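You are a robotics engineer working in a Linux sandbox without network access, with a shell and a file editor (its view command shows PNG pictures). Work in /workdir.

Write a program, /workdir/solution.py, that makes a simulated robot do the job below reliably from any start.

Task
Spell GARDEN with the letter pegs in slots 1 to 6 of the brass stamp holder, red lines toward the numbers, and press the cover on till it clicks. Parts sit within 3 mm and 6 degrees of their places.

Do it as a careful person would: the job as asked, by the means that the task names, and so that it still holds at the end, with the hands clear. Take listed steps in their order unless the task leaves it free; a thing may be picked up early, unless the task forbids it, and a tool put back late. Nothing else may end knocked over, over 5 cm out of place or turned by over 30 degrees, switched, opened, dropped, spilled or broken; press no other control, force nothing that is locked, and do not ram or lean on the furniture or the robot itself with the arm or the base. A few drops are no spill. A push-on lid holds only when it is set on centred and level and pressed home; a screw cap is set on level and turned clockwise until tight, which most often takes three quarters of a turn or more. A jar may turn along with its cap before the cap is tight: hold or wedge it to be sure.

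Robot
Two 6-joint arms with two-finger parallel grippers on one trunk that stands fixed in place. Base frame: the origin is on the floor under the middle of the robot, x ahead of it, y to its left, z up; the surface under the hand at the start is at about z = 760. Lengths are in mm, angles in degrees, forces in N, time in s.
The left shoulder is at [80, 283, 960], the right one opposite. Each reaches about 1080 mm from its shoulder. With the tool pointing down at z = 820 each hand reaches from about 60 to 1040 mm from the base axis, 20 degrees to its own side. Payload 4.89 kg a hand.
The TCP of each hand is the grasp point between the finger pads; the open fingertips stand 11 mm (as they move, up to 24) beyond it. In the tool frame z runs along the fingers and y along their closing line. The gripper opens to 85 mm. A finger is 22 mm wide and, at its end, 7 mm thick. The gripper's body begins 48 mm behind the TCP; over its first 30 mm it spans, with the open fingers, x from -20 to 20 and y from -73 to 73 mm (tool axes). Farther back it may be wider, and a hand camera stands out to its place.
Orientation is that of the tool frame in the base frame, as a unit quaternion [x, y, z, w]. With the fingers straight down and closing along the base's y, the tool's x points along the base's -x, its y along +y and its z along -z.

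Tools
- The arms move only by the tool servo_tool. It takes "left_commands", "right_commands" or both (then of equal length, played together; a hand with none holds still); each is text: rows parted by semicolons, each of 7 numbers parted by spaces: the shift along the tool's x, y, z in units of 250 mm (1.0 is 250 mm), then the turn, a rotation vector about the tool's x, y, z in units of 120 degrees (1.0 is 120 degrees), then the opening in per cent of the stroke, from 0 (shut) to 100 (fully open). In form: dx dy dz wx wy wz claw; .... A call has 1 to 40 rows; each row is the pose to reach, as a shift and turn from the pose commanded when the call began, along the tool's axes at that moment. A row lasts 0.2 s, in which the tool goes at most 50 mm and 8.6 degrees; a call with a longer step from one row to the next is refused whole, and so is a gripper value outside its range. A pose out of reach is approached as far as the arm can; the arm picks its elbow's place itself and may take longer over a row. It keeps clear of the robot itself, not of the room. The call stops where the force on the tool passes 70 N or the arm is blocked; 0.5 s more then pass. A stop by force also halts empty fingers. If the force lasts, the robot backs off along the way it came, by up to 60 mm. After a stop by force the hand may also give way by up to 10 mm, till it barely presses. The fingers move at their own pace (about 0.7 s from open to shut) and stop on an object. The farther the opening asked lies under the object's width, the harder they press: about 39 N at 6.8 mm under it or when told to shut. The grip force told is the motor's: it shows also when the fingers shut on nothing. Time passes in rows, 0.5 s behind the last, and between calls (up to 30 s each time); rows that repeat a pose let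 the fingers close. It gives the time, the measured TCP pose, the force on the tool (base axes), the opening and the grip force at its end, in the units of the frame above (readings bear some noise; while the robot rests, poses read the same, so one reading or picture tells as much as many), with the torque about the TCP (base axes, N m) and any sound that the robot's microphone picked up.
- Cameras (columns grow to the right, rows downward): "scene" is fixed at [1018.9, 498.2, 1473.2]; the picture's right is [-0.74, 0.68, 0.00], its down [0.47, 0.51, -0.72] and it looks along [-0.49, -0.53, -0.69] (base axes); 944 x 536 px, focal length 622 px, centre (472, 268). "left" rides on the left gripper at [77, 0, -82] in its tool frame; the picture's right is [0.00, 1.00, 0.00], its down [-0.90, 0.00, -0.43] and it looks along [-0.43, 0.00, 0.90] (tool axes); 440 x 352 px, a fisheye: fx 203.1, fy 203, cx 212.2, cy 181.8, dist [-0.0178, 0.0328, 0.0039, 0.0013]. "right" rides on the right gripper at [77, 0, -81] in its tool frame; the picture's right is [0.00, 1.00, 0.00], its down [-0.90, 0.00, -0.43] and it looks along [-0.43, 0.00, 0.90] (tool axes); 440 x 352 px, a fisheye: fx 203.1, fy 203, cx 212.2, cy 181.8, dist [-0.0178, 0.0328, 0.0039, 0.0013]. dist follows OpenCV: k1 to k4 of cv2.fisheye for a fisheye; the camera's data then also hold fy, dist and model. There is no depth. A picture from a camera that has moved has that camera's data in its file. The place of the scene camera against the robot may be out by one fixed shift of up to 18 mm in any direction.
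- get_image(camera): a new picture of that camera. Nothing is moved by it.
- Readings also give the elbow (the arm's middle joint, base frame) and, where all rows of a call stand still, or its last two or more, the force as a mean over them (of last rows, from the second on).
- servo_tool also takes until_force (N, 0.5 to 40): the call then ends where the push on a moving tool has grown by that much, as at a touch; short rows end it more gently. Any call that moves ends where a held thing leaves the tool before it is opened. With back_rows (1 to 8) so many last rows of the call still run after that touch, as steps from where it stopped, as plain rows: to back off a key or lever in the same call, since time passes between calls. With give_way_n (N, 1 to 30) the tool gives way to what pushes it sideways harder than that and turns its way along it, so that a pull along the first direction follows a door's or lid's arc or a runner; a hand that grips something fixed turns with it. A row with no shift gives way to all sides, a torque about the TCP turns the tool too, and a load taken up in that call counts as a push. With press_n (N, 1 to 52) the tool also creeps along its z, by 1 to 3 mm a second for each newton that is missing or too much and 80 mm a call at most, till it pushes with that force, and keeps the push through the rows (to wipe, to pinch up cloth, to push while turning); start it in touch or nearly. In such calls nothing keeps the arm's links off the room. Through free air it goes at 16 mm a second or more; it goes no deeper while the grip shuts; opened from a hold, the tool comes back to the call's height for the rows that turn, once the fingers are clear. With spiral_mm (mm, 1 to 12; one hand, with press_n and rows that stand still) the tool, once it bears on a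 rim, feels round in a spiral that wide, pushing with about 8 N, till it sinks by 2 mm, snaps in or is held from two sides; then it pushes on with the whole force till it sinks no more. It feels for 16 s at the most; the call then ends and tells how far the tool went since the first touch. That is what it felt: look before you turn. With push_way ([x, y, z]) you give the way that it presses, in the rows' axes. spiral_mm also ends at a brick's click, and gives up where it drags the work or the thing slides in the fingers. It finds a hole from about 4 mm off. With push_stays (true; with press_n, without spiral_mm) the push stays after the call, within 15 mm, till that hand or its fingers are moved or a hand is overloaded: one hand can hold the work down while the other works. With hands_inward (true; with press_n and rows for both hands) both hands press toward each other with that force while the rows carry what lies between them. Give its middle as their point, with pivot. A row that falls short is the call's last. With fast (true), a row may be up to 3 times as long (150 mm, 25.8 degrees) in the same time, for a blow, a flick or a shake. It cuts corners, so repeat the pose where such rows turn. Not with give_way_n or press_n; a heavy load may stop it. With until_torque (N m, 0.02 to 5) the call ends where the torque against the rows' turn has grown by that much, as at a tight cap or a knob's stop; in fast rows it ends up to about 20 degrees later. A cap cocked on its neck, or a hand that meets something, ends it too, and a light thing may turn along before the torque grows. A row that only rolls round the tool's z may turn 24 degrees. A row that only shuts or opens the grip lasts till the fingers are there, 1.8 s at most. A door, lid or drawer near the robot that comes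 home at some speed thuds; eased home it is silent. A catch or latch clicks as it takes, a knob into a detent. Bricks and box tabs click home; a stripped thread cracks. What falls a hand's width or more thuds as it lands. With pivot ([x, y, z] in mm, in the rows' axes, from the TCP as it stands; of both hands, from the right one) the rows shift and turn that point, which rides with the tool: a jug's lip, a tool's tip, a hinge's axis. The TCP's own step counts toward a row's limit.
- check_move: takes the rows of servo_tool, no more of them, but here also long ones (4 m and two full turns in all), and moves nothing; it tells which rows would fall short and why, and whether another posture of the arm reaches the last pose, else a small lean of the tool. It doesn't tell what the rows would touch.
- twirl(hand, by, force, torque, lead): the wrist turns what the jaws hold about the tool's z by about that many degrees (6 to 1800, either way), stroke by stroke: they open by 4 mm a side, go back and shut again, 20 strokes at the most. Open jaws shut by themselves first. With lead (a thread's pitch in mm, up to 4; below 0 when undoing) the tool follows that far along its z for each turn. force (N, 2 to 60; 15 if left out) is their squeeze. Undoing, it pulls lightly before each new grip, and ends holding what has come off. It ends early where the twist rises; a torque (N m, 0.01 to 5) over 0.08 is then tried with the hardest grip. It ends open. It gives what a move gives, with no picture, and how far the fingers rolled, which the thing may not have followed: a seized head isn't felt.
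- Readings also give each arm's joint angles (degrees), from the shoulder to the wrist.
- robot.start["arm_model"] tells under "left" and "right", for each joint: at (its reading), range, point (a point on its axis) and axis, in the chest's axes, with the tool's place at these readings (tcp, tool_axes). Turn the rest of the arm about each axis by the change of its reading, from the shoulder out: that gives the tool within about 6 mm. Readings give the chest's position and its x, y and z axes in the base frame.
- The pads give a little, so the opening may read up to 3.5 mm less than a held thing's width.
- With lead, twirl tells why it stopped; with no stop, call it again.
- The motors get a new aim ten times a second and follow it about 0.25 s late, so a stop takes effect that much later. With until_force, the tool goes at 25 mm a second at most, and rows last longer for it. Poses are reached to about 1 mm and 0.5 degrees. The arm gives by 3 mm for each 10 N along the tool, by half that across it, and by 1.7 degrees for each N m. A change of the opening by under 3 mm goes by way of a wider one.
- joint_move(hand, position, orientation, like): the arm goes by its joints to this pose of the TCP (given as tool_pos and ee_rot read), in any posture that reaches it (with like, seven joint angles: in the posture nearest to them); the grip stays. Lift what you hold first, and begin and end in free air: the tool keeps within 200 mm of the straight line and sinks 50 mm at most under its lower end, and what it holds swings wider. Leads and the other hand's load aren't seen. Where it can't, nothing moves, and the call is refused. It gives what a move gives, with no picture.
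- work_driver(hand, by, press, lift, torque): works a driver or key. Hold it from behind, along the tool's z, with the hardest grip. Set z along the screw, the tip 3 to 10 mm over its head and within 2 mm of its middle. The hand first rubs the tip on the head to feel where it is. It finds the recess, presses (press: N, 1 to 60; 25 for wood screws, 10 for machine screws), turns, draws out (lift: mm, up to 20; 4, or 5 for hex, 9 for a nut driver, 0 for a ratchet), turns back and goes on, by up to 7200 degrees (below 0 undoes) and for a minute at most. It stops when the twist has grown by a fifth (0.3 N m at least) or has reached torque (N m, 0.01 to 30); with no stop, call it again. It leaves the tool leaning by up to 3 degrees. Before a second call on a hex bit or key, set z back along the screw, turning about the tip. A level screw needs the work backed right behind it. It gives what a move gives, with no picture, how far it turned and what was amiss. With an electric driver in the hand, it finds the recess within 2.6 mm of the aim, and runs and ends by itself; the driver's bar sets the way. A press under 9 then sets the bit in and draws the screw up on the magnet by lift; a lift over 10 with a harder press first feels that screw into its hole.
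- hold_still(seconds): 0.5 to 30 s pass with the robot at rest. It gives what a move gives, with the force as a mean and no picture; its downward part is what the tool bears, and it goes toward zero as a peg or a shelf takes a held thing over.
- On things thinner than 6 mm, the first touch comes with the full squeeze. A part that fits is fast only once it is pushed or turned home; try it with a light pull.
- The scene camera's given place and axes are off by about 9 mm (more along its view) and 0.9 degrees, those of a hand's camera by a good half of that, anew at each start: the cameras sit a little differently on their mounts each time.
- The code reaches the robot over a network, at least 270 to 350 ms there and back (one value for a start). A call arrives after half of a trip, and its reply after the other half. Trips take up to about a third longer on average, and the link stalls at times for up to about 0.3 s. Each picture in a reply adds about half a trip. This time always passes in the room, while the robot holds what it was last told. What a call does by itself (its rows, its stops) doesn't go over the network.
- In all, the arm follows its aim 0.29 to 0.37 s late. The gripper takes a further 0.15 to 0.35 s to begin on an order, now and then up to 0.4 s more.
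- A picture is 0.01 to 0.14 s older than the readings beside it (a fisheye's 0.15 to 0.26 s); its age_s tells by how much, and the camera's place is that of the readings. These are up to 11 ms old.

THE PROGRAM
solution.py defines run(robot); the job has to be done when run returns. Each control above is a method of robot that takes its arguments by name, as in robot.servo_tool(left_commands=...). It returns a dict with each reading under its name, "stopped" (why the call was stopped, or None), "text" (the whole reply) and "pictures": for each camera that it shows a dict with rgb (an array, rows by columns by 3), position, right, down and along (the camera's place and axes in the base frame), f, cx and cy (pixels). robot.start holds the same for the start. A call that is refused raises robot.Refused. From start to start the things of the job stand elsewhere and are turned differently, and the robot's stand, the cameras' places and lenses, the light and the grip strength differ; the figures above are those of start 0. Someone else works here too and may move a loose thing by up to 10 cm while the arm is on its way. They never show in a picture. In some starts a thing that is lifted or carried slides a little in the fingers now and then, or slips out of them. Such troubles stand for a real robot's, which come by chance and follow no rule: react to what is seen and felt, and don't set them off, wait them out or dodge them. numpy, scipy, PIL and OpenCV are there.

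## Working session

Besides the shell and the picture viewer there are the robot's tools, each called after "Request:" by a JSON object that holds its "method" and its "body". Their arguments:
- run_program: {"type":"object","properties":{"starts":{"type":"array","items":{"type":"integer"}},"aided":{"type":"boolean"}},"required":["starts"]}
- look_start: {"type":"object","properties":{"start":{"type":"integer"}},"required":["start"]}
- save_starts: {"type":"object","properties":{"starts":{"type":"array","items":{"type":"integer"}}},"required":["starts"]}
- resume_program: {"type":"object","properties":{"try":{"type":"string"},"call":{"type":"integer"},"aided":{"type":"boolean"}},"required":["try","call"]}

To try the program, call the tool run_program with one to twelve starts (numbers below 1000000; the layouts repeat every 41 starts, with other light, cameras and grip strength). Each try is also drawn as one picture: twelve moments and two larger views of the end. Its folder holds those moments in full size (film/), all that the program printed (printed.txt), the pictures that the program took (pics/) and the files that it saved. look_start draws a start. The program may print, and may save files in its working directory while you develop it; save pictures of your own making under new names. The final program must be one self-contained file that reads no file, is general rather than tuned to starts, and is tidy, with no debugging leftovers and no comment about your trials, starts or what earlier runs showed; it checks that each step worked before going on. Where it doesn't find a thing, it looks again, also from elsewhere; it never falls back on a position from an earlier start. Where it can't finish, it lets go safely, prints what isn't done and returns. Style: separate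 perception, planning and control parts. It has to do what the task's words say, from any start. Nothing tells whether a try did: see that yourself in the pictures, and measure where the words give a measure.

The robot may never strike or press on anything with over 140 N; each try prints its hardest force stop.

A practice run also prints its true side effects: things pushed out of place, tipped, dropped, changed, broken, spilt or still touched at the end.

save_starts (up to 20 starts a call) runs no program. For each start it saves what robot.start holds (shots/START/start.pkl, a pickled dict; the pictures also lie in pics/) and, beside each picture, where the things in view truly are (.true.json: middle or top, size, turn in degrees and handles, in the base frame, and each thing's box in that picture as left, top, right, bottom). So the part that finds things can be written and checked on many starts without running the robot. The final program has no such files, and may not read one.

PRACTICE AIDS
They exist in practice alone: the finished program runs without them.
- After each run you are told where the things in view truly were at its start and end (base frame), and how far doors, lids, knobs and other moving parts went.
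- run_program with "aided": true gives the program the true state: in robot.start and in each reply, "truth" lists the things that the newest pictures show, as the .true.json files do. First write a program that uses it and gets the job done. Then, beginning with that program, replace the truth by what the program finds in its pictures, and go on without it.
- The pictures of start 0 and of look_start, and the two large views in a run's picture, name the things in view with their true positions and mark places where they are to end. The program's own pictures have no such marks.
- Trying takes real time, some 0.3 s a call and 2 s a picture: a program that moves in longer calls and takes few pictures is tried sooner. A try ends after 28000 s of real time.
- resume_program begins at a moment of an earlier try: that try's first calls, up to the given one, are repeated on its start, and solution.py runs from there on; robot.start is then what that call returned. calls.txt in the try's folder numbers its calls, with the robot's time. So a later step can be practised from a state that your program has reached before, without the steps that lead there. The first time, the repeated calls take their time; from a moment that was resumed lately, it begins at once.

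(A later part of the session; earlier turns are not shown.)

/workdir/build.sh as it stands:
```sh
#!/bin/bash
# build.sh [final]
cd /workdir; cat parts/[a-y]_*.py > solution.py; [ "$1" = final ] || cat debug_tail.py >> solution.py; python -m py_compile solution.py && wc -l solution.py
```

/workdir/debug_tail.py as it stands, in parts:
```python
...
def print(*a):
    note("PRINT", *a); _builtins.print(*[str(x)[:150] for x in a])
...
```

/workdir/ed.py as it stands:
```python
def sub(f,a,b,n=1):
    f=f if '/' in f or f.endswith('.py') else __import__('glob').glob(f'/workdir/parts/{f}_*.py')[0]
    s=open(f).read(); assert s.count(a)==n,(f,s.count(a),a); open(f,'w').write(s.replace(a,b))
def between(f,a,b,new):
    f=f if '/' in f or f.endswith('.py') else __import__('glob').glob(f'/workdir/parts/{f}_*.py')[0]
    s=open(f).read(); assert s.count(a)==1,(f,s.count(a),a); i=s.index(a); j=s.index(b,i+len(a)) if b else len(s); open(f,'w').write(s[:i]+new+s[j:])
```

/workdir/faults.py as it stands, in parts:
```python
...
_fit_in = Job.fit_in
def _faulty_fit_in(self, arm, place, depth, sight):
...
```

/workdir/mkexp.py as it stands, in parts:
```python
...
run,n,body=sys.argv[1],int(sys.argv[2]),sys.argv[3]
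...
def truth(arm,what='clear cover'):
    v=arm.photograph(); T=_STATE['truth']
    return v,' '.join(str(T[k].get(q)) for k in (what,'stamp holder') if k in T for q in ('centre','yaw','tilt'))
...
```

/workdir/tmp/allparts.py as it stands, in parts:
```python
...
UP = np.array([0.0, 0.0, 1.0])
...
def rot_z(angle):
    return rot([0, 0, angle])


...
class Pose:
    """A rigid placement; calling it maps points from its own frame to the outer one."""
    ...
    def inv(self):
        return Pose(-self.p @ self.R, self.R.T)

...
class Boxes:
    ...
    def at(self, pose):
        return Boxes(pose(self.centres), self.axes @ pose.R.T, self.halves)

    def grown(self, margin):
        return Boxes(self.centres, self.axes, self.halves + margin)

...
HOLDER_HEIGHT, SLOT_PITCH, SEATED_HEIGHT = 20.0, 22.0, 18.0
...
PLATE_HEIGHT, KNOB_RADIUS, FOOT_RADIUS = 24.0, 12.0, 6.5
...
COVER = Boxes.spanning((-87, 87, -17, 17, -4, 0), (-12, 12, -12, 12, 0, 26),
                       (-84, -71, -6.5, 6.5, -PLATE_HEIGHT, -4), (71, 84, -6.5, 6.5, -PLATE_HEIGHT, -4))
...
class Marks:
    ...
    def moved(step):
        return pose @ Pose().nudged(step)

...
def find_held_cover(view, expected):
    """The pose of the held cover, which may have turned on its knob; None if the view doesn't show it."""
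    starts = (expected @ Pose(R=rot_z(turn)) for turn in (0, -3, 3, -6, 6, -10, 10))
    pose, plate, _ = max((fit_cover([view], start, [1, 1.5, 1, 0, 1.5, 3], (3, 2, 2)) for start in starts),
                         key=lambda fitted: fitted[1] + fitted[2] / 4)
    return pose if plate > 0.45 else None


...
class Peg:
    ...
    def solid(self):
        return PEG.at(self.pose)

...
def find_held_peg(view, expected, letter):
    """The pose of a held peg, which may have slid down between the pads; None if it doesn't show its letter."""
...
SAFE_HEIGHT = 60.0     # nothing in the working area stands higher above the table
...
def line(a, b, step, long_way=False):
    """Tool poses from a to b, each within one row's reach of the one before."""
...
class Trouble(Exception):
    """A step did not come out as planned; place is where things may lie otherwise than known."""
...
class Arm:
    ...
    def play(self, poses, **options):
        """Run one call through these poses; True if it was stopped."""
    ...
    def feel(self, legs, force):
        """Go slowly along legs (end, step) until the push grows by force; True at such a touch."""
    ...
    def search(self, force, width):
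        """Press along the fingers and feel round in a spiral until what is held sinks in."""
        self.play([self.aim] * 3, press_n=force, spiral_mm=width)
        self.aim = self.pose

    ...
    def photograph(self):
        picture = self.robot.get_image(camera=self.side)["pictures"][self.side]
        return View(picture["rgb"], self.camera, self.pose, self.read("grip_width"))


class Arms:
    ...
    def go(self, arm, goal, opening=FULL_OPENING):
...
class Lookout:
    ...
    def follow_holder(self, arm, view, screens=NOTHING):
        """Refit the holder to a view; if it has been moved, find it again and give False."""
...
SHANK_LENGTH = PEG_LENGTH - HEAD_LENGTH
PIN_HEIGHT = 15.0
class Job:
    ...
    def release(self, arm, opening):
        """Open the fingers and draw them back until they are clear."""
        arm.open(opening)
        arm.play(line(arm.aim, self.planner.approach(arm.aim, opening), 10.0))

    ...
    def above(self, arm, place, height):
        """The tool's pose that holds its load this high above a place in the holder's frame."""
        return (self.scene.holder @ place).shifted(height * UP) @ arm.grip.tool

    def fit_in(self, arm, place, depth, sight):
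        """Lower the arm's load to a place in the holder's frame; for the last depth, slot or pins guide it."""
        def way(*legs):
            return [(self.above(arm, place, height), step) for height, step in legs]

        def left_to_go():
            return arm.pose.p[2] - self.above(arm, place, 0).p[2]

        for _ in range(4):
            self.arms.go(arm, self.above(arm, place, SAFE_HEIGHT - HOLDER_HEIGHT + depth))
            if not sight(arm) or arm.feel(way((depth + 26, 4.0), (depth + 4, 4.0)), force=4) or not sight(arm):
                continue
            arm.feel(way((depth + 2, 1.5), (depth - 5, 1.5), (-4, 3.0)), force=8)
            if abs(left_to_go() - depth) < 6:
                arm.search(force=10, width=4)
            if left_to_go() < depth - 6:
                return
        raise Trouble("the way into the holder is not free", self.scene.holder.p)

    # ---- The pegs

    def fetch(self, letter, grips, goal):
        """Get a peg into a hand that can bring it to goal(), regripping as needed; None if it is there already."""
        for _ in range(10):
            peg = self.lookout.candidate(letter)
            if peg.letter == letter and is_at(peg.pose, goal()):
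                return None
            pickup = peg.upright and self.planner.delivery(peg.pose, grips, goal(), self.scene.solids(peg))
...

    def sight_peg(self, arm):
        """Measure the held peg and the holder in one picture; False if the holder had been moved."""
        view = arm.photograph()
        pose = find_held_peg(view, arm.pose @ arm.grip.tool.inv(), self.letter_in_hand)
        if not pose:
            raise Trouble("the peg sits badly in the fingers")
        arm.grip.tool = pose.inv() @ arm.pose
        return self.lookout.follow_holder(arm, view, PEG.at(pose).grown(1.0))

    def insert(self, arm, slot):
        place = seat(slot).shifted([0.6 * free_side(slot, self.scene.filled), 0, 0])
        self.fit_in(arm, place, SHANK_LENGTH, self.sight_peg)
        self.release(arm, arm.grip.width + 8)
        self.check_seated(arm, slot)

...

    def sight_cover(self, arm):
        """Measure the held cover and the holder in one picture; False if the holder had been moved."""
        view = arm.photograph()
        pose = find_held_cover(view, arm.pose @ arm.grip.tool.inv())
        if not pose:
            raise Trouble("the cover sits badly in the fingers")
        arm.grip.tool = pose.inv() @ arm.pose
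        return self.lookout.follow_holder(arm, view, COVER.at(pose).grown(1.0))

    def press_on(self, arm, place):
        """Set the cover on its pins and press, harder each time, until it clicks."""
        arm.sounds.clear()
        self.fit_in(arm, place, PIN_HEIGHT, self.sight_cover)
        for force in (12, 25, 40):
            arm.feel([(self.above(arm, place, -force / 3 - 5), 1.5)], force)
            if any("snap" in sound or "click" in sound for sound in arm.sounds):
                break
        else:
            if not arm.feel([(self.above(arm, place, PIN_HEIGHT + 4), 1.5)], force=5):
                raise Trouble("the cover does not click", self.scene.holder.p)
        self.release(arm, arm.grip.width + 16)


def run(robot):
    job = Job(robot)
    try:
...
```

```bash
cd /workdir && cat parts/a_geometry.py parts/b_shapes.py && cat debug_tail.py && cat mkexp.py && cat tmp/b3.py
```

```text
"""Spell GARDEN with letter pegs in the brass stamp holder and press the cover on.

Lengths are in mm, angles in degrees, forces in N. The parts of this file: geometry, shapes
of the things, perception, planning, control, and the job that ties them together.
"""
import itertools
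from dataclasses import dataclass
from functools import cached_property, lru_cache

import cv2
import numpy as np
from scipy.spatial.transform import Rotation

WORD = "GARDEN"


# ======================================================================================
# Geometry
# ======================================================================================

UP = np.array([0.0, 0.0, 1.0])
DOWN = np.diag([-1.0, 1.0, -1.0])


def rot(vector):
    """The rotation matrix of a rotation vector."""
    return cv2.Rodrigues(np.radians(np.asarray(vector, float)))[0]


def rot_z(angle):
    return rot([0, 0, angle])


def turn_of(R):
    """The rotation vector of a rotation matrix."""
    return Rotation.from_matrix(R).as_rotvec(degrees=True)


def norm(v):
    return np.linalg.norm(v, axis=-1)


def unit(v):
    return v / (norm(v)[..., None] + 1e-9)


def wrap(angle):
    return (angle + 180.0) % 360.0 - 180.0


def heading(v):
    return np.degrees(np.arctan2(v[1], v[0]))


def grid(*axes):
    """All combinations of the given coordinates, one point a row."""
    return np.stack(np.meshgrid(*axes, indexing="ij"), -1).reshape(-1, len(axes)).astype(float)


class Pose:
    """A rigid placement; calling it maps points from its own frame to the outer one."""

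    def __init__(self, p=(0, 0, 0), R=None):
        self.p = np.array(p, float)
        self.R = np.eye(3) if R is None else np.array(R, float)

    def __matmul__(self, other):
        return Pose(self(other.p), self.R @ other.R)

    def __call__(self, points):
        return np.asarray(points, float) @ self.R.T + self.p

    def inv(self):
        return Pose(-self.p @ self.R, self.R.T)

    def shifted(self, shift):
        return Pose(self.p + shift, self.R)

    def at_height(self, z):
        return Pose([self.p[0], self.p[1], z], self.R)

    def nudged(self, step):
        """Shifted by step[:3] and turned about its own origin by step[3:], in outer axes."""
        return Pose(self.p + step[:3], rot(step[3:]) @ self.R)

    def apart(self, other):
        """Distance and angle to another pose."""
        return norm(self.p - other.p), norm(turn_of(self.R @ other.R.T))

    @property
    def yaw(self):
        return heading(self.R[:, 0])


def is_at(pose, goal, distance=2.5, angle=5.0):
    return bool(np.all(np.array(pose.apart(goal)) <= [distance, angle]))


class Boxes:
    """A solid made of oriented boxes."""

    def __init__(self, centres, axes, halves):
        self.centres, self.axes, self.halves = centres, axes, halves

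    @staticmethod
    def spanning(*spans):
        """Boxes along the axes, each given as (x0, x1, y0, y1, z0, z1)."""
        spans = np.array(spans, float).reshape(-1, 3, 2)
        return Boxes(spans.mean(2), np.tile(np.eye(3), (len(spans), 1, 1)), np.ptp(spans, axis=2) / 2)

    def __add__(self, other):
        return Boxes(np.r_[self.centres, other.centres], np.r_[self.axes, other.axes],
                     np.r_[self.halves, other.halves])

    def __getitem__(self, which):
        return Boxes(self.centres[which], self.axes[which], self.halves[which])

    def at(self, pose):
        return Boxes(pose(self.centres), self.axes @ pose.R.T, self.halves)

    def grown(self, margin):
        return Boxes(self.centres, self.axes, self.halves + margin)

    @property
    def corners(self):
        return self.centres[:, None] + (grid(*[(-1, 1)] * 3) * self.halves[:, None]) @ self.axes

    def gap(self, other, enough=30.0):
        """The least separation from another solid, capped; below zero where they overlap."""
        offsets = other.centres - self.centres[:, None]
        i, j = np.nonzero(norm(offsets) < norm(self.halves)[:, None] + norm(other.halves) + enough)
        a, b = self.axes[i], other.axes[j]
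        ways = np.concatenate([a, b, unit(np.cross(a[:, :, None], b[:, None]).reshape(-1, 9, 3))], 1)
        extents = np.concatenate([a * self.halves[i, :, None], b * other.halves[j, :, None]], 1)
        gaps = np.abs(ways @ offsets[i, j, :, None])[..., 0] - np.abs(ways @ extents.transpose(0, 2, 1)).sum(2)
        return np.where(norm(ways) > 0.9, gaps, -np.inf).max(1).min(initial=enough)

    def hold(self, point):
        return (np.abs(self.axes @ (point - self.centres)[..., None])[..., 0] < self.halves).all(1).any()

    def hide(self, eye, points):
        """For each point: does the solid lie between it and the eye?"""
        ways = points - eye
        hidden = np.zeros(ways.shape[:-1], bool)
        for centre, axes, half in zip(self.centres, self.axes, self.halves):
            enter, leave = 0.0, 1.0
            for axis, extent in zip(axes, half):
                speed = 1 / (ways @ axis + 1e-9)
                middle, span = (centre - eye) @ axis * speed, extent * np.abs(speed)
                enter, leave = np.maximum(enter, middle - span), np.minimum(leave, middle + span)
            hidden |= enter < leave
        return hidden


NOTHING = Boxes.spanning()


# ======================================================================================
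# Shapes of the things and of the hand
# ======================================================================================

NOMINAL_TABLE = 760.0
BOARD_HEIGHT = 8.0

# Peg: origin in the middle of the letter face, x the way of reading, z out of the face.
PEG_LENGTH, HEAD_LENGTH = 37.0, 18.0
HEAD_SIZE = (21.0, 26.0)
PEG = Boxes.spanning((-10.5, 10.5, -13, 13, -HEAD_LENGTH, 0), (-9, 9, -11, 11, -PEG_LENGTH, -HEAD_LENGTH))
PEG_MIDDLE = np.array([0.0, 0.0, -PEG_LENGTH / 2])
RED_LINE = np.array([0.0, -9.5, 0.0])
RED_STRIPE = Boxes.spanning((-7, 7, -10.5, -8.5, -1, 0))
RED_FOOT = np.array([0.0, 0.0, -PEG_LENGTH])
GLYPH_MIDDLE, GLYPH_HEIGHT, GLYPH_STROKE = 1.95, 15.9, 2.6
GLYPHS = {
    "G": [[(2.4, 3.9), (2.2, 5.6), (1.2, 6.7), (-1.3, 6.7), (-2.4, 5.2), (-2.4, -5.2), (-1.5, -6.8), (1.2, -6.8),
           (2.3, -5.3)], [(2.3, -8), (2.3, -0.2), (1.4, -0.2)]],
    "A": [[(-2.8, -8), (-1.1, 8)], [(2.8, -8), (1.1, 8)], [(-2, -4.2), (2, -4.2)]],
    "R": [[(-2.4, -8), (-2.4, 8)], [(-2.4, 6.8), (1.4, 6.8), (2.3, 5.7), (2.3, 2.5), (1.1, 0.8), (-2.4, 0.8)],
          [(1.1, 0.8), (2.2, -1.4), (2.3, -8)]],
    "D": [[(-2.4, -8), (-2.4, 8)], [(-2.4, 6.9), (0.8, 6.9), (2.4, 5.2), (2.4, -5), (0.8, -6.9), (-2.4, -6.9)]],
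    "E": [[(-1.8, -8), (-1.8, 8)], [(-1.8, 6.8), (1.8, 6.8)], [(-1.8, 0.3), (1.3, 0.3)], [(-1.8, -6.8), (1.8, -6.8)]],
    "N": [[(-2.6, -8), (-2.6, 8)], [(-2.3, 8), (2.3, -8)], [(2.6, -8), (2.6, 8)]],
    "S": [[(2.3, 4.6), (2, 5.9), (0.8, 6.8), (-0.9, 6.8), (-2.1, 5.6), (-2.2, 3), (2.2, -2), (2.3, -5.3), (1.2, -6.8),
           (-1, -6.8), (-2.3, -5.5), (-2.3, -3.4)]],
    "T": [[(-2.3, 6.7), (2.3, 6.7)], [(0, 6.7), (0, -8)]],
    "B": [[(-2.5, -8), (-2.5, 8)], [(-2.5, 6.9), (1, 6.9), (2.2, 5.8), (2.1, 2.7), (1.1, 0.9), (-2.5, 0.9)],
          [(1.1, 0.9), (2.5, -1.5), (2.5, -5.3), (0.9, -6.9), (-2.5, -6.9)]],
}

# Holder: origin on the top face in the middle of the slots, x from slot 1 to 6, numbers at -y.
HOLDER_HEIGHT, SLOT_PITCH, SEATED_HEIGHT = 20.0, 22.0, 18.0
HOLDER = Boxes.spanning((-88, 88, -28, 22, -HOLDER_HEIGHT, 0), (-81, -74, -3.5, 3.5, 0, 15), (74, 81, -3.5, 3.5, 0, 15))

# Cover: origin on the top of the plate under the knob, x along the plate.
PLATE_HEIGHT, KNOB_RADIUS, FOOT_RADIUS = 24.0, 12.0, 6.5
KNOB_RINGS = [(11.8, 12.5), (11.8, 22.0), (9.0, 24.8), (0.0, 26.0)]  # radius and height
KNOB, FEET = np.array([0.0, 0.0, 16.5]), grid((-77.5, 77.5), [0], [-19])
COVER = Boxes.spanning((-87, 87, -17, 17, -4, 0), (-12, 12, -12, 12, 0, 26),
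                       (-84, -71, -6.5, 6.5, -PLATE_HEIGHT, -4), (71, 84, -6.5, 6.5, -PLATE_HEIGHT, -4))


def seat(slot):
    """The pose of a seated peg in the holder's frame; slots count from 0."""
    return Pose([(slot - 2.5) * SLOT_PITCH, 0, SEATED_HEIGHT])


def fingertip(opening):
    """How far the fingertips stand beyond the TCP: the fingers swing on links."""
    return np.sqrt(57.5 ** 2 - (opening / 2 - 5.5) ** 2) - 33.0


@lru_cache(maxsize=None)
def hand(opening):
    """The gripper with its camera in the tool frame; the first four boxes are the fingers."""
    tip, pad = fingertip(opening), opening / 2
    fingers = [(-11, 11, pad, pad + 7.5, tip - 40, tip), (-8, 8, pad + 7, pad + 14, tip - 40, tip - 6)]
    links = [(-20, 20, pad, pad + 33, tip - 62, tip - 38)]
    mirrored = [(x0, x1, s * y0, s * y1, z0, z1) for x0, x1, y0, y1, z0, z1 in fingers + links for s in (-1, 1)]
    return Boxes.spanning(*mirrored, (-20, 20, -73, 73, -90, -48), (-38, 38, -45, 45, -230, -78),
                          (-56, -28, -20, 20, -112, -72), (30, 95, -16, 16, -112, -66))


# ---------------------------------------------------------------- development logging
import pickle as _pickle, time as _time, builtins as _builtins, traceback as _tb, functools as _ft, re as _re
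np.set_printoptions(precision=2, suppress=True, linewidth=200)
_LOG = dict(views=[], calls=[], start=None); _STATE = dict(t=0.0, truth={}, depth=0, job=None)
def note(*a):
    with open("notes.txt", "a") as f: _builtins.print("%6.1f" % _STATE["t"], " " * _STATE["depth"], *a, file=f)
def print(*a):
    note("PRINT", *a); _builtins.print(*[str(x)[:150] for x in a])
def _fmt(x):
    if isinstance(x, Pose): return "<%s yaw %.1f z%s>" % (x.p, x.yaw, x.R[:, 2])
    if isinstance(x, Peg): return "Peg(%s mid %s yaw %.1f z%s like %.2f ev %.2f)" % (x.letter, x.middle, x.pose.yaw, x.pose.R[:, 2], x.likeness, x.evidence)
    if isinstance(x, Arm): return x.side
    if isinstance(x, View): return "view%s" % getattr(x, "n", "")
    if isinstance(x, Pickup): return "Pickup(%s w%.0f open %.0f cost %.1f %s)" % (x.side, x.grip.width, x.opening, x.cost, _fmt(x.grip.tool))
    if isinstance(x, (list, tuple)): return "[" + ("\n            " if x and isinstance(x[0], Peg) else " ").join(_fmt(y) for y in x) + "]"
    if isinstance(x, (float, np.floating)): return "%.2f" % x
    if isinstance(x, (int, str, bool, dict, type(None), np.ndarray, np.bool_)): return str(x)
    return "_"
def _trace(owner, name, args=True, brief=False):
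    f = owner[name] if isinstance(owner, dict) else getattr(owner, name)
    @_ft.wraps(f)
    def g(*a, **k):
        if not brief: note(">", name, _fmt([x for x in a if _fmt(x) != "_"]) if args else "")
        _STATE["depth"] += 1; t = _time.process_time()
        try: r = f(*a, **k)
        finally: _STATE["depth"] -= 1
        if brief or r is not None: note("<", name, _fmt(r), "cpu %.1f" % (_time.process_time() - t))
        return r
    if isinstance(owner, dict): owner[name] = g
    else: setattr(owner, name, g)
for _owner, _names in ((Job, "set_letter restore pick_peg insert check_seated proofread set_cover pick_cover press_on take put_down fit_in"),
                       (Lookout, "find_holder calibrate survey search_around examine examine_cover candidate")):
    for _n in _names.split():
        if hasattr(_owner, _n): _trace(_owner, _n)
for _n in "calibrate find_pegs find_cover find_holder track_holder confirm_peg find_held_peg find_held_cover letters_seated".split():
    if _n in globals(): _trace(globals(), _n, brief=True)
_trace(Planner, "regrip", brief=True)
_photo = Arm.photograph
def _photograph(self):
    v = _photo(self); v.n = len(_LOG["views"]); job = _STATE["job"]; pic = _STATE["pic"]
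    stack = [f.name for f in _tb.extract_stack() if f.name not in ("g", "_photograph")][-6:]
    _LOG["views"].append(dict(side=self.side, pic=pic, pose=(v.tool.p, v.tool.R), width=self.read("grip_width"), tag="/".join(stack), t=_STATE["t"],
                              mount=(self.camera.mount.p, self.camera.mount.R), truth=_STATE.get("seen"), filled=job.scene.filled,
                              holder=job.scene.holder and (job.scene.holder.p, job.scene.holder.R), grip=self.grip and (self.grip.tool.p, self.grip.tool.R)))
    note("view%d" % v.n, self.side, "/".join(stack[-3:]), v.tool.p)
    return v
Arm.photograph = _photograph
_play = Arm.play
def _logged_play(self, poses, **o):
    try: return _play(self, poses, **o)
    finally:
        r = self.reading; extra = [l[:110] for l in r["text"].split("\n") if not _re.match("left|right|chest|time", l)]
        if o or extra or len(poses) == 1:
            note("  .", self.side, len(poses), o, self.pose.p, "err", self.pose.p - poses[-1].p, "F", self.read("contact_force"), "M", self.read("moment"), "w", self.read("grip_width"), self.read("finger_force"), extra)
Arm.play = _logged_play
class _Proxy:
    def __init__(self, robot): self.robot, self.start, self.Refused = robot, robot.start, robot.Refused
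    def __getattr__(self, name):
        def call(**k):
            r = getattr(self.robot, name)(**k); _STATE["t"] = r.get("time") or _STATE["t"]
            _LOG["calls"].append((name, k, r))
            if name == "get_image": _STATE["pic"] = r["pictures"][k["camera"]]; _STATE["seen"] = r.get("truth")
            for t in r.get("truth") or []:
                t = {"yaw": 0, "tilt": 0, "foot_top_z": 0, "centre": [0, 0, 0], **t}
                old = _STATE["truth"].get(t["name"]); _STATE["truth"][t["name"]] = t
                if old and (norm(np.array(old["centre"]) - t["centre"]) > 1.5 or abs(wrap(old["yaw"] - t["yaw"])) > 1.5 or old["tilt"] != t["tilt"]):
                    note("    TRUE", t["name"], t["centre"], "yaw", t["yaw"], "tilt", t["tilt"], t["foot_top_z"])
            return r
        return call
_init = Job.__init__
def _job_init(self, robot): _init(self, robot); _STATE["job"] = self
Job.__init__ = _job_init
_run = run
def run(robot):
    _LOG["start"] = dict(robot.start); t0 = _time.time()
    try: _run(_Proxy(robot))
    except BaseException: note(_tb.format_exc()); raise
    finally:
        note("END real %.0f cpu %.0f" % (_time.time() - t0, _time.process_time()))
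        if type(robot).__name__ != "Replay": _pickle.dump(_LOG, open("log.pkl", "wb"))
"""mkexp.py RUN VIEW_N body.py : solution.py that restores the job's state at that logged view and runs body(job, arm)"""
import sys,pickle,base64,os,subprocess
import numpy as np
run,n,body=sys.argv[1],int(sys.argv[2]),sys.argv[3]
L=pickle.load(open(f'runs/{run}/log.pkl','rb')); st=dict(L['start'])
st['pictures']={s:{**{k:v for k,v in p.items() if k!='rgb'},'shape':p['rgb'].shape} for s,p in st['pictures'].items() if s!='scene'}; st.pop('truth',None)
v=L['views'][n]; mounts={w['side']:w['mount'] for w in L['views'][:n+1]}
def plain(x):
    if isinstance(x,dict): return {k:plain(y) for k,y in x.items()}
    if isinstance(x,(list,tuple)): return [plain(y) for y in x]
    return x.tolist() if isinstance(x,(np.ndarray,np.generic)) else x
S=plain(dict(start=st,mounts=mounts,side=v['side'],holder=v['holder'],grip=v['grip'],width=v['width'],filled=v['filled']))
subprocess.run(['./build.sh'])
open('solution.py','a').write('''
_S=%r
def _exp(robot):
    now=robot.start; st=_S['start']
    for p in st['pictures'].values(): p['rgb']=np.zeros(p['shape'],np.uint8)
    robot.start=st; job=Job(robot); sc=job.scene
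    r=robot.hold_still(seconds=0.5)
    for a in job.arms:
        a.reading=r; a.aim=a.pose; a.camera.mount=Pose(*_S['mounts'][a.side])
        if a.side!=_S['side']: job.arms.parked.add(a)
    sc.holder=Pose(*_S['holder']); sc.table=sc.holder.p[2]-HOLDER_HEIGHT; sc.filled=tuple(_S['filled']); arm=job.arms[_S['side']]
    if _S['grip']:
        arm.grip=Grip(COVER if _S['grip'][0][2]>20 and len(sc.filled)==6 else PEG,Pose(*_S['grip']),_S['width']); arm.opening=arm.grip.width-12
    body(job,arm)
def truth(arm,what='clear cover'):
    v=arm.photograph(); T=_STATE['truth']
    return v,' '.join(str(T[k].get(q)) for k in (what,'stamp holder') if k in T for q in ('centre','yaw','tilt'))
_run=_exp
'''%S+open(body).read())
def body(job,arm):
    place=Pose(PLATE_HEIGHT*UP,rot_z(180)); sc=job.scene
    job.sight_cover(arm)
    def feet():
        c=(sc.holder@place).inv()@arm.pose@arm.grip.tool.inv()
        return (c(FEET)-FEET)[:,:2].ravel(),c.p[2]
    offs=[(0,0,0),(1.5,0,0),(0,-1.5,0),(0,0,1),(-1,1,-1),(0,2.5,0),(-2,-1,.5),(0,0,-1.5),(1,1,1.5),(0,0,0)]
    for x,y,t in offs:
        pl=place@Pose([x,y,0],rot_z(t)); way=lambda *legs:[(job.above(arm,pl,h),s) for h,s in legs]
        hit=arm.feel(way((PIN_HEIGHT+2,1.5),(PIN_HEIGHT-4,0.6),(6,1.5)),force=3); out=['%.1f'%feet()[1]]
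        centre=arm.aim
        for r in (0.8,1.5,2.2,3.0):
            if feet()[1]<7.5: break
            c=centre.at_height(arm.aim.p[2])
            arm.play([c.shifted(rot_z(a)@[r,0,0]) for a in range(0,361,30)]+[c],press_n=FORCE)
            arm.aim=arm.pose
            v,tt=truth(arm); out.append('%.1f/%s/%s'%(feet()[1],_STATE['truth']['clear cover']['tilt'],arm.read('contact_force')[2]))
        print((x,y,t),' '.join(out),_STATE['truth']['stamp holder']['centre'],arm.sounds)
        if arm.sounds: break
        job.sight_cover(arm)
        up=arm.feel([(job.above(arm,place,PIN_HEIGHT+4),1.5)],force=6)
        g=arm.grip.tool; job.sight_cover(arm); T=_STATE['truth']
        print('    up',up,'%.1f'%feet()[1],'regrip %.1f %.1f'%g.apart(arm.grip.tool),'tilt',T['clear cover']['tilt'],T['stamp holder']['centre'])
        if up: break
FORCE=4
```

```bash
cd /workdir && cat ed.py && cat faults.py && cat buildf.sh && cat rep.py && cat dev.py && sed -n 1,200p parts/d_holder.py
```

```text
def sub(f,a,b,n=1):
    f=f if '/' in f or f.endswith('.py') else __import__('glob').glob(f'/workdir/parts/{f}_*.py')[0]
    s=open(f).read(); assert s.count(a)==n,(f,s.count(a),a); open(f,'w').write(s.replace(a,b))
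def between(f,a,b,new):
    f=f if '/' in f or f.endswith('.py') else __import__('glob').glob(f'/workdir/parts/{f}_*.py')[0]
    s=open(f).read(); assert s.count(a)==1,(f,s.count(a),a); i=s.index(a); j=s.index(b,i+len(a)) if b else len(s); open(f,'w').write(s[:i]+new+s[j:])


# ---------------------------------------------------------------- practice only: let go on purpose
# FAULTS: thing -> list of (phase, argument); each is used once
FAULTS = __FAULTS__
def _let_go(arm):
    note("FAULT: letting go at", arm.pose.p); grip = arm.grip
    arm.opening = grip.width + 12; arm.grip = None; arm.play([arm.aim]); arm.losses.append(arm.pose.p)
    raise Trouble(f"the {arm.side} hand lost what it held (on purpose)", arm.pose.p)
_fit_in = Job.fit_in
def _faulty_fit_in(self, arm, place, depth, sight):
    name = "cover" if arm.grip.solid is COVER else self.letter_in_hand
    if FAULTS.get(name):
        kind, height, shift, turn = FAULTS[name].pop(0)
        if kind == "holder":
            self.arms.go(arm, self.above(arm, place, SAFE_HEIGHT - HOLDER_HEIGHT + depth)); sight(arm)
            self.arms.go(arm, self.above(arm, place @ Pose(shift, rot(turn)), height))
        elif kind == "moving":
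            self.arms.go(arm, arm.aim.at_height(self.scene.table + TRAVEL_HEIGHT))
            poses = line(arm.aim, Pose(arm.aim.p + shift, rot(turn) @ arm.aim.R), 45.0); poses += poses[-1:] * 2
            steps = [arm.aim.inv() @ pose for pose in poses]
            rows = [np.r_[s.p / 250, turn_of(s.R) / 120, 100 * (arm.opening if i < height else 45) / FULL_OPENING] for i, s in enumerate(steps)]
            arm.reading = arm.robot.servo_tool(**{arm.side + "_commands": "; ".join(" ".join(f"{v:.6f}" for v in r) for r in rows)}); arm.aim = arm.pose
        elif kind == "side":
            cover = arm.aim @ arm.grip.tool.inv()
            self.arms.go(arm, arm.aim.shifted(height * UP)); self.arms.go(arm, (cover @ Pose(R=rot(np.array(turn) * .8))).shifted(height * UP) @ arm.grip.tool)
        elif kind == "here":
            self.arms.go(arm, Pose(arm.aim.p + shift + height * UP, rot(turn) @ arm.aim.R))
        else:
            self.arms.go(arm, Pose(self.scene.peg(kind).pose.p + shift + (height + 50) * UP, rot(turn) @ arm.aim.R))
        _let_go(arm)
    return _fit_in(self, arm, place, depth, sight)
Job.fit_in = _faulty_fit_in
_job_init2 = Job.__init__
def _patient(self, robot): _job_init2(self, robot); self.patience = 30
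Job.__init__ = _patient
if FAULTS.get("only_cover"):
    def _do(self):
        self.persist(self.lookout.first_survey, tries=2)
        self.covered = self.persist(self.set_cover, tries=FAULTS["only_cover"])
    Job.do = _do
#!/bin/bash
# buildf.sh 'python dict of faults'
cd /workdir; ./build.sh >/dev/null; python - "$1" <<'P'
import sys
open('solution.py','a').write(open('faults.py').read().replace('__FAULTS__',sys.argv[1]))
P
python -m py_compile solution.py && wc -l solution.py
"""short report of runs: python rep.py 013"""
import sys,glob,re
import numpy as np
for d in sorted(glob.glob(f'/workdir/runs/{sys.argv[1]}*')):
    try: L=open(d+'/notes.txt').read().split('\n')
    except FileNotFoundError: print(d,'no notes'); continue
    cnt=lambda s: sum(s in l for l in L)
    F=[np.linalg.norm(eval(re.search(r' F (\[.*?\])',l).group(1))) for l in L if ' F [' in l]
    print('==',d.split('/')[-1],[l.strip() for l in L if 'END' in l],'views',sum(bool(re.match(r'\s*[\d.]+\s+view\d',l)) for l in L),'takes',cnt('> take'),'exam',cnt('> examine '),'around',cnt('> search_around'),'survey',cnt('> survey'),'spiral',cnt('spiral_mm'),'maxF %.0f'%max(F,default=0))
    for l in L:
        if 'PRINT' in l and 'is set and' not in l or 'Error' in l: print('    ',' '.join(l.split())[:170])
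    H=set(re.findall(r"heard: ([^']*)",' '.join(L)))
    if H!={'snap'}: print('     heard',H)
"""offline helpers: load the parts, load logs"""
import sys,pickle,glob,json,time,os
from mont import montage
from truth import start_truth
SRC=''.join(open(f).read() for f in sorted(glob.glob('/workdir/parts/[a-y]_*.py')))
open('/workdir/tmp/allparts.py','w').write(SRC)
sys.path.insert(0,'/workdir/tmp')
from allparts import *
np.set_printoptions(precision=2,suppress=True,linewidth=170)
def u8(a): return np.clip(a,0,255).astype(np.uint8)
def load_old(run):
    L=pickle.load(open(f'runs/{run}/log.pkl','rb')); cams={}; V=[]
    for l in L:
        if l['side']=='scene': continue
        if l['side'] not in cams: cams[l['side']]=Camera(l['pic'],Pose(*l['pose']))
        v=View(l['pic']['rgb'],cams[l['side']],Pose(*l['pose']),min(85,l.get('width',85))); v.tag=l['tag']; v.side=l['side']; v.truth=l.get('truth'); V.append(v)
    return V,cams
E12=[(i,j) for i in range(8) for j in range(i) if bin(i^j).count('1')==1]
def crop(v,p,half,k):
    c=np.round(v.project(np.array(p,float))).astype(int); org=c-half
    M=np.array([[k,0,-org[0]*k+(k-1)/2],[0,k,-org[1]*k+(k-1)/2]],float)
    return cv2.warpAffine(u8(v.rgb),M,(int(2*half*k),int(2*half*k)),flags=cv2.INTER_CUBIC),org
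def whole(v,k=1): return cv2.resize(u8(v.rgb),None,fx=k,fy=k,interpolation=cv2.INTER_CUBIC)
def dots(im,uv,k,org=(0,0),col=(0,255,0),r=1):
    for q in uv: cv2.circle(im,tuple((((q-org+.5)*k-.5)*16).astype(int)),r*16,col,-1,cv2.LINE_AA,4)
def draw(im,v,B,k,org=(0,0),col=(0,255,0)):
    for c in B.corners:
        for i,j in E12:
            uv=v.project(c[i]+np.linspace(0,1,8)[:,None]*(c[j]-c[i]))
            cv2.polylines(im,[(((uv-org+.5)*k-.5)*16).astype(np.int32)],False,col,1,cv2.LINE_AA,4)
def load_cal(run):
    V,cams=load_old(run); s=int(run.split('start')[1]); M=pickle.load(open('tmp/mounts2.pkl','rb'))
    for side in cams:
        if (s,side) in M: cams[side].mount=Pose(*M[s,side])
    return V,cams
def flat(v,pose,w,h,res):
    u=(np.arange(int(w*res))+.5)/res-w/2; t=-((np.arange(int(h*res))+.5)/res-h/2)
    P=pose.p+u[None,:,None]*pose.R[:,0]+t[:,None,None]*pose.R[:,1]
    m=v.project(P).astype(np.float32)
    return cv2.remap(v.rgb,m[...,0],m[...,1],cv2.INTER_CUBIC)
def top_pose(t): return Pose(t['centre'],rot_z(t['yaw'])).at_height(t['foot_top_z'][1])
def load(run):
    L=pickle.load(open(f'/workdir/runs/{run}/log.pkl','rb')); V=[]; cams={}
    for n,l in enumerate(L['views']):
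        key=(l['side'],l['mount'][0].tobytes())
        if key not in cams: cams[key]=Camera(L['start']['pictures'][l['side']],Pose(L['start'][l['side']+'_tool_pos'],Rotation.from_quat(L['start'][l['side']+'_ee_rot']).as_matrix())); cams[key].mount=Pose(*l['mount'])
        v=View(l['pic']['rgb'],cams[key],Pose(*l['pose']),l['width']); v.n=n; v.tag=l['tag']; v.side=l['side']; v.t=l['t']; v.filled=l['filled']
        v.truth={t['name']:t for t in l['truth'] or []}; v.holder=l['holder'] and Pose(*l['holder']); v.grip=l['grip'] and Pose(*l['grip']); V.append(v)
    return V
def held_letter(v):
    p=(v.tool@v.grip.inv())(PEG_MIDDLE); c=[(norm(p-t['centre']),k[7].upper(),t) for k,t in v.truth.items() if 'peg' in k]
    return min(c,key=lambda c:c[0]) if c else (99,None,None)
def true_holder(V,v):
    """holder pose from the truth of the nearest view that has it (rounded to 1 mm and 1 degree)"""
    t=min((w for w in V if 'stamp holder' in w.truth),key=lambda w:abs(w.n-v.n-0.1*0)).truth['stamp holder']
    return Pose([t['centre'][0],t['centre'][1],t['foot_top_z'][0]+20],rot_z(t['yaw']))@Pose([0,3,0])
def show(ims,cols,labels=None): cv2.imwrite('/workdir/tmp/a.png',montage(ims,cols,labels=labels))
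def load_best(run):
    V=load(run); M=pickle.load(open('/workdir/tmp/best_mounts.pkl','rb'))
    for v in V:
        if (run,v.side) in M: v.camera.mount=Pose(*M[run,v.side])
    return V
def runs_of(args): return [r.split('/')[-1] for p in args for r in sorted(glob.glob(f'/workdir/runs/{p}*')) if os.path.exists(r+'/log.pkl')]


# ======================================================================================
# Perception: the holder, the cameras' mounts, the cover, the bare table
# ======================================================================================

def top_face_edges(x0, x1, y0, y1, z, hole=False):
    """The four sides of a level rectangle, facing out of a face or into a hole."""
    corners = np.array([(x0, y0, z), (x1, y0, z), (x1, y1, z), (x0, y1, z)], float)
    outward = np.array([(0, -1, 0), (1, 0, 0), (0, 1, 0), (-1, 0, 0)]) * (-1 if hole else 1)
    return [(corners[i], corners[(i + 1) % 4], UP, outward[i]) for i in range(4)]


def brighter_inside(inner, outer):
    return (inner - outer) @ np.float32([0.5, 0.5, 0])


SLOT_HALF, SLOT_LIP = (9.5, 11.4), -1.0
SLOT_PLACES = [seat(slot).p[0] for slot in range(len(WORD))]
HOLDER_BODY = Outline(top_face_edges(-88, 88, -25, 25, 0), 4.0, brighter_inside)


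@lru_cache(maxsize=None)
def holder_outline(filled):
    edges = top_face_edges(-88, 88, -28, 22, 0)
    for slot, x in enumerate(SLOT_PLACES):
        if slot not in filled:
            edges += top_face_edges(x - SLOT_HALF[0], x + SLOT_HALF[0], -SLOT_HALF[1], SLOT_HALF[1], SLOT_LIP, True)
    heads = sum((PEG.at(seat(slot))[:1] for slot in filled), NOTHING)
    return Outline(edges, 5.0, brighter_inside, solid=heads.grown(np.array([0, 6, 0])))


def spot_holder(view, table, filled=()):
    """A rough pose of the holder's body in one view, up to a half turn, and how well it suits."""
    points = view.level_patch(table + HOLDER_HEIGHT)
    rgb, seen = view.colours_at(points)
    brass = ramp(tint(rgb, YELLOWNESS), 0.1, 0.5) * seen
    light = (ramp(rgb[..., 0] / (blurred(rgb[..., 0], 8) + 10), 0.4, 1.2) - 0.75) * seen

    def body(u, v):
        return patch(within(u, v, 88, 25), within(u, v, 98, 35) & ~within(u, v, 90, 27))

    def slots(u, v):
        return patch(within(u, v, 88, 25) & ~within(u, v, 67, 16), within(u, v, 65, 9))

    return best_match(points, (brass, body)) if filled else best_match(points, (brass, body), (light, slots))


def both_ways(body):
    """The two poses of the holder that have this body."""
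    return [body @ Pose(R=rot_z(turn)) @ Pose([0, 3, 0]) for turn in (0, 180)]


def fit_outline(outline, views, pose, spread, reaches, screens=NOTHING):
    return fit(pose, spread, reaches, lambda at, reach: [outline.marks(view, at, reach, screens) for view in views])


def calibrate(camera, views, bodies, table):
    """Set a camera's mount from its views of the empty holder and the rough body found in each.

    Gives the holder's pose and the least share of its edge points that agree in a view.
    """
    spread = np.array([5, 5, 6, 0.6, 0.6, 0.6, 20, 20, 1.5, 0, 0, 5])

    def adjust(outline, origin, starts, step):
        for reach in (3, 3, 2, 2):
            marks = [outline.marks(view, start, reach) for view, start in zip(views, starts)]
            step = settle(lambda s: np.concatenate([m(origin.nudged(s[6:]), camera.given_mount.nudged(s[:6]))
                                                    for m in marks]), spread, step)
            camera.mount, starts = camera.given_mount.nudged(step[:6]), [origin.nudged(step[6:])] * len(views)
        return min(agreement(outline, [view], starts[0]) for view in views), starts[0], step

    level = bodies[0].at_height(table + HOLDER_HEIGHT)
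    bodies = [body @ Pose(R=rot_z(180 * (abs(wrap(body.yaw - level.yaw)) > 90))) for body in bodies]
    bodies = [fit_outline(HOLDER_BODY, [view], body, [6, 6, 8, 0, 0, 3], (10, 6, 3, 2))
              for view, body in zip(views, bodies)]
    _, body, step = adjust(HOLDER_BODY, level, bodies, np.zeros(12))
    holder = max(both_ways(body), key=lambda pose: agreement(holder_outline(()), views, pose))
    step = np.r_[step[:6], 0, 0, step[8], 0, 0, 0]
    share, holder, _ = adjust(holder_outline(()), holder.at_height(level.p[2]), [holder] * len(views), step)
    return holder, share


def bluer_inside(inner, outer):
    """The clear plate lets a part of what lies behind it through and adds a pale blue of its own."""
    own = inner - 0.35 * outer
    veiled = ramp(tint(own, BLUENESS), -0.1, -0.02) * ramp(own[..., 1] / (inner[..., 1] + 10), 0.2, 0.4)
    return veiled * norm(inner - outer) * ramp(tint(inner, BLUENESS) - tint(outer, BLUENESS), -0.005, 0.03)


def browner_inside(inner, outer):
    return norm(inner - outer) * ramp(tint(inner, REDNESS) - tint(outer, REDNESS), -0.01, 0.02)


PLATE_OUTLINE = Outline(box_edges(COVER[:1]), 4.0, bluer_inside, rim_only=True, solid=COVER[1:2].grown(1.0))


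def knob_outline(view, cover):
    """The rim of the knob's head as the view sees it."""
    sight = unit(cover.inv()(view.eye.p) - KNOB)
    side, edges = unit(np.cross(sight, [1, 0.01, 0])), []
    for way in (rot(sight * angle) @ side for angle in range(0, 360, 15)):
        if way[2] > -0.6:
            point = max((np.r_[radius * unit(way[:2]), height] for radius, height in KNOB_RINGS), key=way.dot)
            edges.append((point - np.cross(sight, way), point + np.cross(sight, way), sight, way))
    return Outline(edges, 4.0, browner_inside, solid=COVER[:1])


def fit_cover(views, pose, spread, reaches=(6, 4, 2, 2)):
    """The cover's pose fitted to the views, and the shares of the plate's and the knob's edge points that agree."""
    def measure(at, reach):
        return [outline.marks(view, at, reach) for view in views for outline in (PLATE_OUTLINE, knob_outline(view, at))]

    pose = fit(pose, spread, reaches, measure)
    knob = np.concatenate([knob_outline(view, pose).marks(view, pose, 2.0).hits(pose) for view in views])
    return pose, agreement(PLATE_OUTLINE, views, pose), knob.sum() / max(len(knob), 12)


def refine_cover(views, pose):
    """Fit a cover that may lie rolled about its length, and rate the fit; on its feet it has no roll."""
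    pose, plate, knob = fit_cover(views, pose, [4, 4, 4, 12, 3, 2], (6, 6, 4, 2, 2))
    roll = heading(pose.R[2, [2, 1]])
    if abs(roll) < 9:
        pose, plate, knob = fit_cover(views, pose @ Pose(R=rot([-roll, 0, 0])), [3, 3, 3, 0, 3, 2])
    return pose, np.sqrt(plate * knob)


def find_held_cover(view, expected):
    """The pose of the held cover, which may have turned on its knob; None if the view doesn't show it."""
    starts = (expected @ Pose(R=rot_z(turn)) for turn in (0, -3, 3, -6, 6, -10, 10))
    pose, plate, _ = max((fit_cover([view], start, [1, 1.5, 1, 0, 1.5, 3], (3, 2, 2)) for start in starts),
                         key=lambda fitted: fitted[1] + fitted[2] / 4)
    return pose if plate > 0.45 else None


def spot_cover(view, table, roll):
    """A rough pose of the cover in one view, on its feet or rolled onto a side, and how well it suits."""
    attitude = Pose(R=rot([roll, 0, 0]))
    _, knob_aside, knob_above = attitude(KNOB)
    points = view.level_patch(table + BOARD_HEIGHT / 2 - COVER.at(attitude).corners[..., 2].min())
    rgb, seen = view.colours_at(points)
    blue = (ramp(tint(rgb, BLUENESS), 0.0, 0.1) + ramp(tint(rgb, BLUENESS), -0.15, 0.0) - 1) * seen
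    rgb, seen = view.colours_at(points + knob_above * UP)
    brown = ramp(tint(rgb, REDNESS), 0.01, 0.07) * ramp(tint(rgb, WARMTH), 0.08, 0.2) * seen

    def plate(u, v):
        inside = within(u, v, 85, 4 if roll else 15) & (np.abs(u) > 18)
        return patch(inside, within(u, v, 97, 27) & ~within(u, v, 90, 20))

    def knob(u, v):
        away = np.hypot(u, v - knob_aside)
        return patch(away < 11, np.abs(away - 21) < 4)

    pose, score = best_match(points, (blue, plate), (brown, knob))
    return pose @ attitude, score


def cover_guesses(views, table):
    """Rough poses of the cover, from the best matches in the single views."""
    spotted = [(*spot_cover(view, table, roll), view, roll) for view in views for roll in (0, 90, -90)]
    for pose, score, view, roll in sorted(spotted, key=lambda entry: -entry[1])[:9]:
        for more in (-28, 0, 28) if roll else (0,):
            if score > 0.15:
                yield fit_cover([view], pose @ Pose(R=rot([more, 0, 0])), [8, 8, 3, 0, 0, 3])[0]


def find_cover(views, table, expected=None, least_rating=0.4):
    """The cover's pose, if the views show it so well."""
    starts = itertools.chain([expected] if expected else [], cover_guesses(views, table))
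    fits = [refine_cover(best_views(views, start.p, 4) or views, start) for start in starts]
    fits = [(pose, rating) for pose, rating in fits
            if rating > least_rating and -15 < COVER.at(pose).corners[..., 2].min() - table < 40]
    return max(fits, key=lambda fitted: fitted[1])[0] if fits else None


def even_spots(views, table):
    """Places where the table or a board is flat and plain for some way around."""
    disc = np.array([point for point in grid(*[range(-27, 28, 3)] * 2, [0]) if norm(point) < 28])
    spots = []
    for spot in grid(range(540, 741, 20), range(-540, 601, 20), [table]):
        steepness = [np.percentile(norm(sample(view.slopes, view.project(spot + disc))), 98)
                     for view in best_views(views, spot, 2) if view.shows(spot + disc).all()]
        if min(steepness, default=1.0) < 0.045:
            spots.append(spot)
    return spots
```

```bash
cd /workdir && python - <<'P'
from ed import *
between('h','    def fit_in(self, arm, place, depth, sight):','    # ---- The pegs','''    def measure_load(self, arm):
        """Measure how the load sits in the fingers; gives the view, and the load as it stands in it."""
        view, grip = arm.photograph(), arm.grip
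        pose = arm.pose @ grip.tool.inv()
        pose = find_held_cover(view, pose) if grip.solid is COVER else find_held_peg(view, pose, self.letter_in_hand)
        if not pose:
            raise Trouble(f"what the {arm.side} hand holds sits badly in the fingers")
        grip.tool = pose.inv() @ arm.pose
        return view, grip.solid.at(pose).grown(1.0)

    def sight(self, arm):
        """Measure the load and the holder in one picture; False if the holder had been moved."""
        return self.lookout.follow_holder(arm, *self.measure_load(arm))

    def fit_in(self, arm, place, depth, slack):
        """Lower the arm's load to within slack of a place in the holder's frame; slot or pins guide its last depth.

        A load that jams is set level again, drawn out, and tried anew a little turned.
        """
        def lower(force, *legs):
            return arm.feel([(self.above(arm, aim, height), step) for height, step in legs], force)

        def left_to_go():
            return arm.pose.p[2] - self.above(arm, place, 0).p[2]

        for turn in (0.0, 0.8, -0.8, 0.0):
            aim = place @ Pose(R=rot_z(turn))
            self.arms.go(arm, self.above(arm, aim, SAFE_HEIGHT - HOLDER_HEIGHT + depth))
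            if not self.sight(arm) or lower(4, (depth + 26, 4.0), (depth + 5, 4.0)) or not self.sight(arm):
                continue
            lower(4, (depth + 3, 1.0))
            lower(8, (depth + 1, 1.5), (depth - 5, 1.5), (-4, 3.0))
            if abs(left_to_go() - depth) < 6:
                arm.search(force=10, width=4)
            if left_to_go() < slack:
                return
            self.measure_load(arm)
            lower(12, (max(left_to_go(), 0) + 1, 1.0), (depth + 5, 1.5))
        raise Trouble("the way into the holder is not free", self.scene.holder.p)

''')
between('h','    def sight_peg(self, arm):','    def insert(self','')
between('h','    def sight_cover(self, arm):','    def press_on(self','')
sub('h','self.fit_in(arm, place, SHANK_LENGTH, self.sight_peg)','self.fit_in(arm, place, SHANK_LENGTH, SHANK_LENGTH - 6)')
between('h','    def press_on(self, arm, place):','def run(robot):','''    def press_on(self, arm, place):
        """Set the cover on its pins and press, harder each time, until it clicks or else holds against a light pull."""
        arm.sounds.clear()
        self.fit_in(arm, place, PIN_HEIGHT, 5.0)
        for force in (12, 25, 40):
            arm.feel([(self.above(arm, place, -force / 3 - 5), 1.5)], force)
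            if any("snap" in sound or "click" in sound for sound in arm.sounds):
                break
        else:
            arm.play(line(arm.aim, self.above(arm, place, 0), 3.0))
            if not arm.feel([(self.above(arm, place, PIN_HEIGHT + 5), 1.5)], force=5):
                raise Trouble("the cover does not click", self.scene.holder.p)
        self.release(arm, arm.grip.width + 16)


''')
sub('faults.py','def _faulty_fit_in(self, arm, place, depth, sight):','def _faulty_fit_in(self, arm, place, depth, slack):')
sub('faults.py','return _fit_in(self, arm, place, depth, sight)','return _fit_in(self, arm, place, depth, slack)')
sub('faults.py','; sight(arm)','; self.sight(arm)')
P
cat > tmp/b4.py <<'P'
def body(job,arm):
    sc=job.scene
    cover=sc.holder.inv()@arm.pose@arm.grip.tool.inv()
    place=Pose(PLATE_HEIGHT*UP,rot_z(180*(abs(cover.yaw)>90)))
    print('before',truth(arm)[1])
    job.measure_load(arm)
    left=arm.pose.p[2]-job.above(arm,place,0).p[2]
    hit=arm.feel([(job.above(arm,place,left+1),1.0),(job.above(arm,place,PIN_HEIGHT+5),1.5)],12)
    print('left',left,'hit',hit,truth(arm)[1])
    job.press_on(arm,place)
    print('after',arm.sounds,truth(arm)[1])
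P
python mkexp.py 023_start74 80 tmp/b4.py; grep -n "" runs/023_start74/calls.txt | sed -n 226,236p | cut -c1-150
```

```text
2023 solution.py
226:226 559.2 s servo_tool
227:227 563.1 s servo_tool
228:228 563.4 s get_image
229:229 566.7 s servo_tool
230:230 567.0 s get_image
231:231 569.7 s servo_tool
232:232 573.3 s servo_tool
233:233 575.4 s servo_tool
234:234 578.9 s servo_tool
235:235 582.9 s servo_tool
236:236 584.7 s servo_tool
```

Request:
{"method": "resume_program", "body": {"try": "023_start74", "call": 232, "aided": true}}

```text
start 74: the program ran to its end; ended at 599 s after 16 calls; force stops 0; side effects: none; picture: runs/027_start74/film.png
truly, at the start (base frame, mm): stamp holder middle [652.0, 79.0, 777.0], turned -33.0 degrees; letter g peg middle [554.0, 249.0, 786.0], turned -10.0 degrees; letter a peg middle [530.0, 346.0, 786.0], turned -177.0 degrees; letter r peg middle [625.0, -301.0, 770.0], turned -102.0 degrees; letter d peg middle [646.0, 403.0, 786.0], turned -1.0 degrees; letter e peg middle [750.0, 361.0, 771.0], turned 180.0 degrees; letter n peg middle [624.0, -50.0, 786.0], turned 172.0 degrees; clear cover middle [570.0, -195.0, 789.0], turned 174.0 degrees; letter b peg middle [575.0, -140.0, 786.0], turned 93.0 degrees; letter t peg middle [614.0, 354.0, 786.0], turned -13.0 degrees; second letter board middle [630.0, -140.0, 764.0], turned -90.0 degrees; letter s peg middle [672.0, 312.0, 786.0], turned 168.0 degrees; first letter board middle [615.0, 321.0, 764.0], turned -97.0 degrees; square acrylic block middle [802.0, -72.0, 770.0], turned -77.0 degrees; long lettering stamp middle [802.0, -72.0, 764.0], turned 103.0 degrees
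truly, at the end (base frame, mm): stamp holder middle [654.0, 78.0, 777.0], turned -33.0 degrees; letter g peg middle [609.0, 111.0, 779.0], turned -33.0 degrees; letter a peg middle [628.0, 99.0, 779.0], turned -33.0 degrees; letter r peg middle [646.0, 87.0, 779.0], turned -33.0 degrees; letter d peg middle [665.0, 75.0, 779.0], turned -33.0 degrees; letter e peg middle [684.0, 63.0, 779.0], turned -33.0 degrees; letter n peg middle [702.0, 51.0, 779.0], turned -33.0 degrees; clear cover middle [656.0, 81.0, 805.0], turned 147.0 degrees; square acrylic block middle [802.0, -72.0, 770.0], turned -77.0 degrees; long lettering stamp middle [802.0, -72.0, 764.0], turned 103.0 degrees; pink ledger card middle [866.0, 133.0, 763.0], turned -82.0 degrees; second letter board middle [630.0, -140.0, 764.0], turned -90.0 degrees; letter s peg middle [672.0, 312.0, 786.0], turned 168.0 degrees; letter b peg middle [575.0, -140.0, 786.0], turned 93.0 degrees; first letter board middle [615.0, 321.0, 764.0], turned -97.0 degrees; scrap paper sheet middle [906.0, 172.0, 763.0], its own corners [[772.0, 319.0, 763.0], [815.0, -4.0, 763.0], [1039.0, 26.0, 763.0], [996.0, 349.0, 763.0]], 100% lying open
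before [654.0, 84.0, 814.0] 148.0 4 [653.0, 79.0, 777.0] -33.0 0
left 8.996477939821375 hit False [656.0, 81.0, 826.0] 147.0 2 [654.0, 78.0, 777.0] -33.0 0
after ['heard: snap'] [656.0, 81.0, 805.0] 147.0 0 [654.0, 78.0, 777.0] -33.0 0
```

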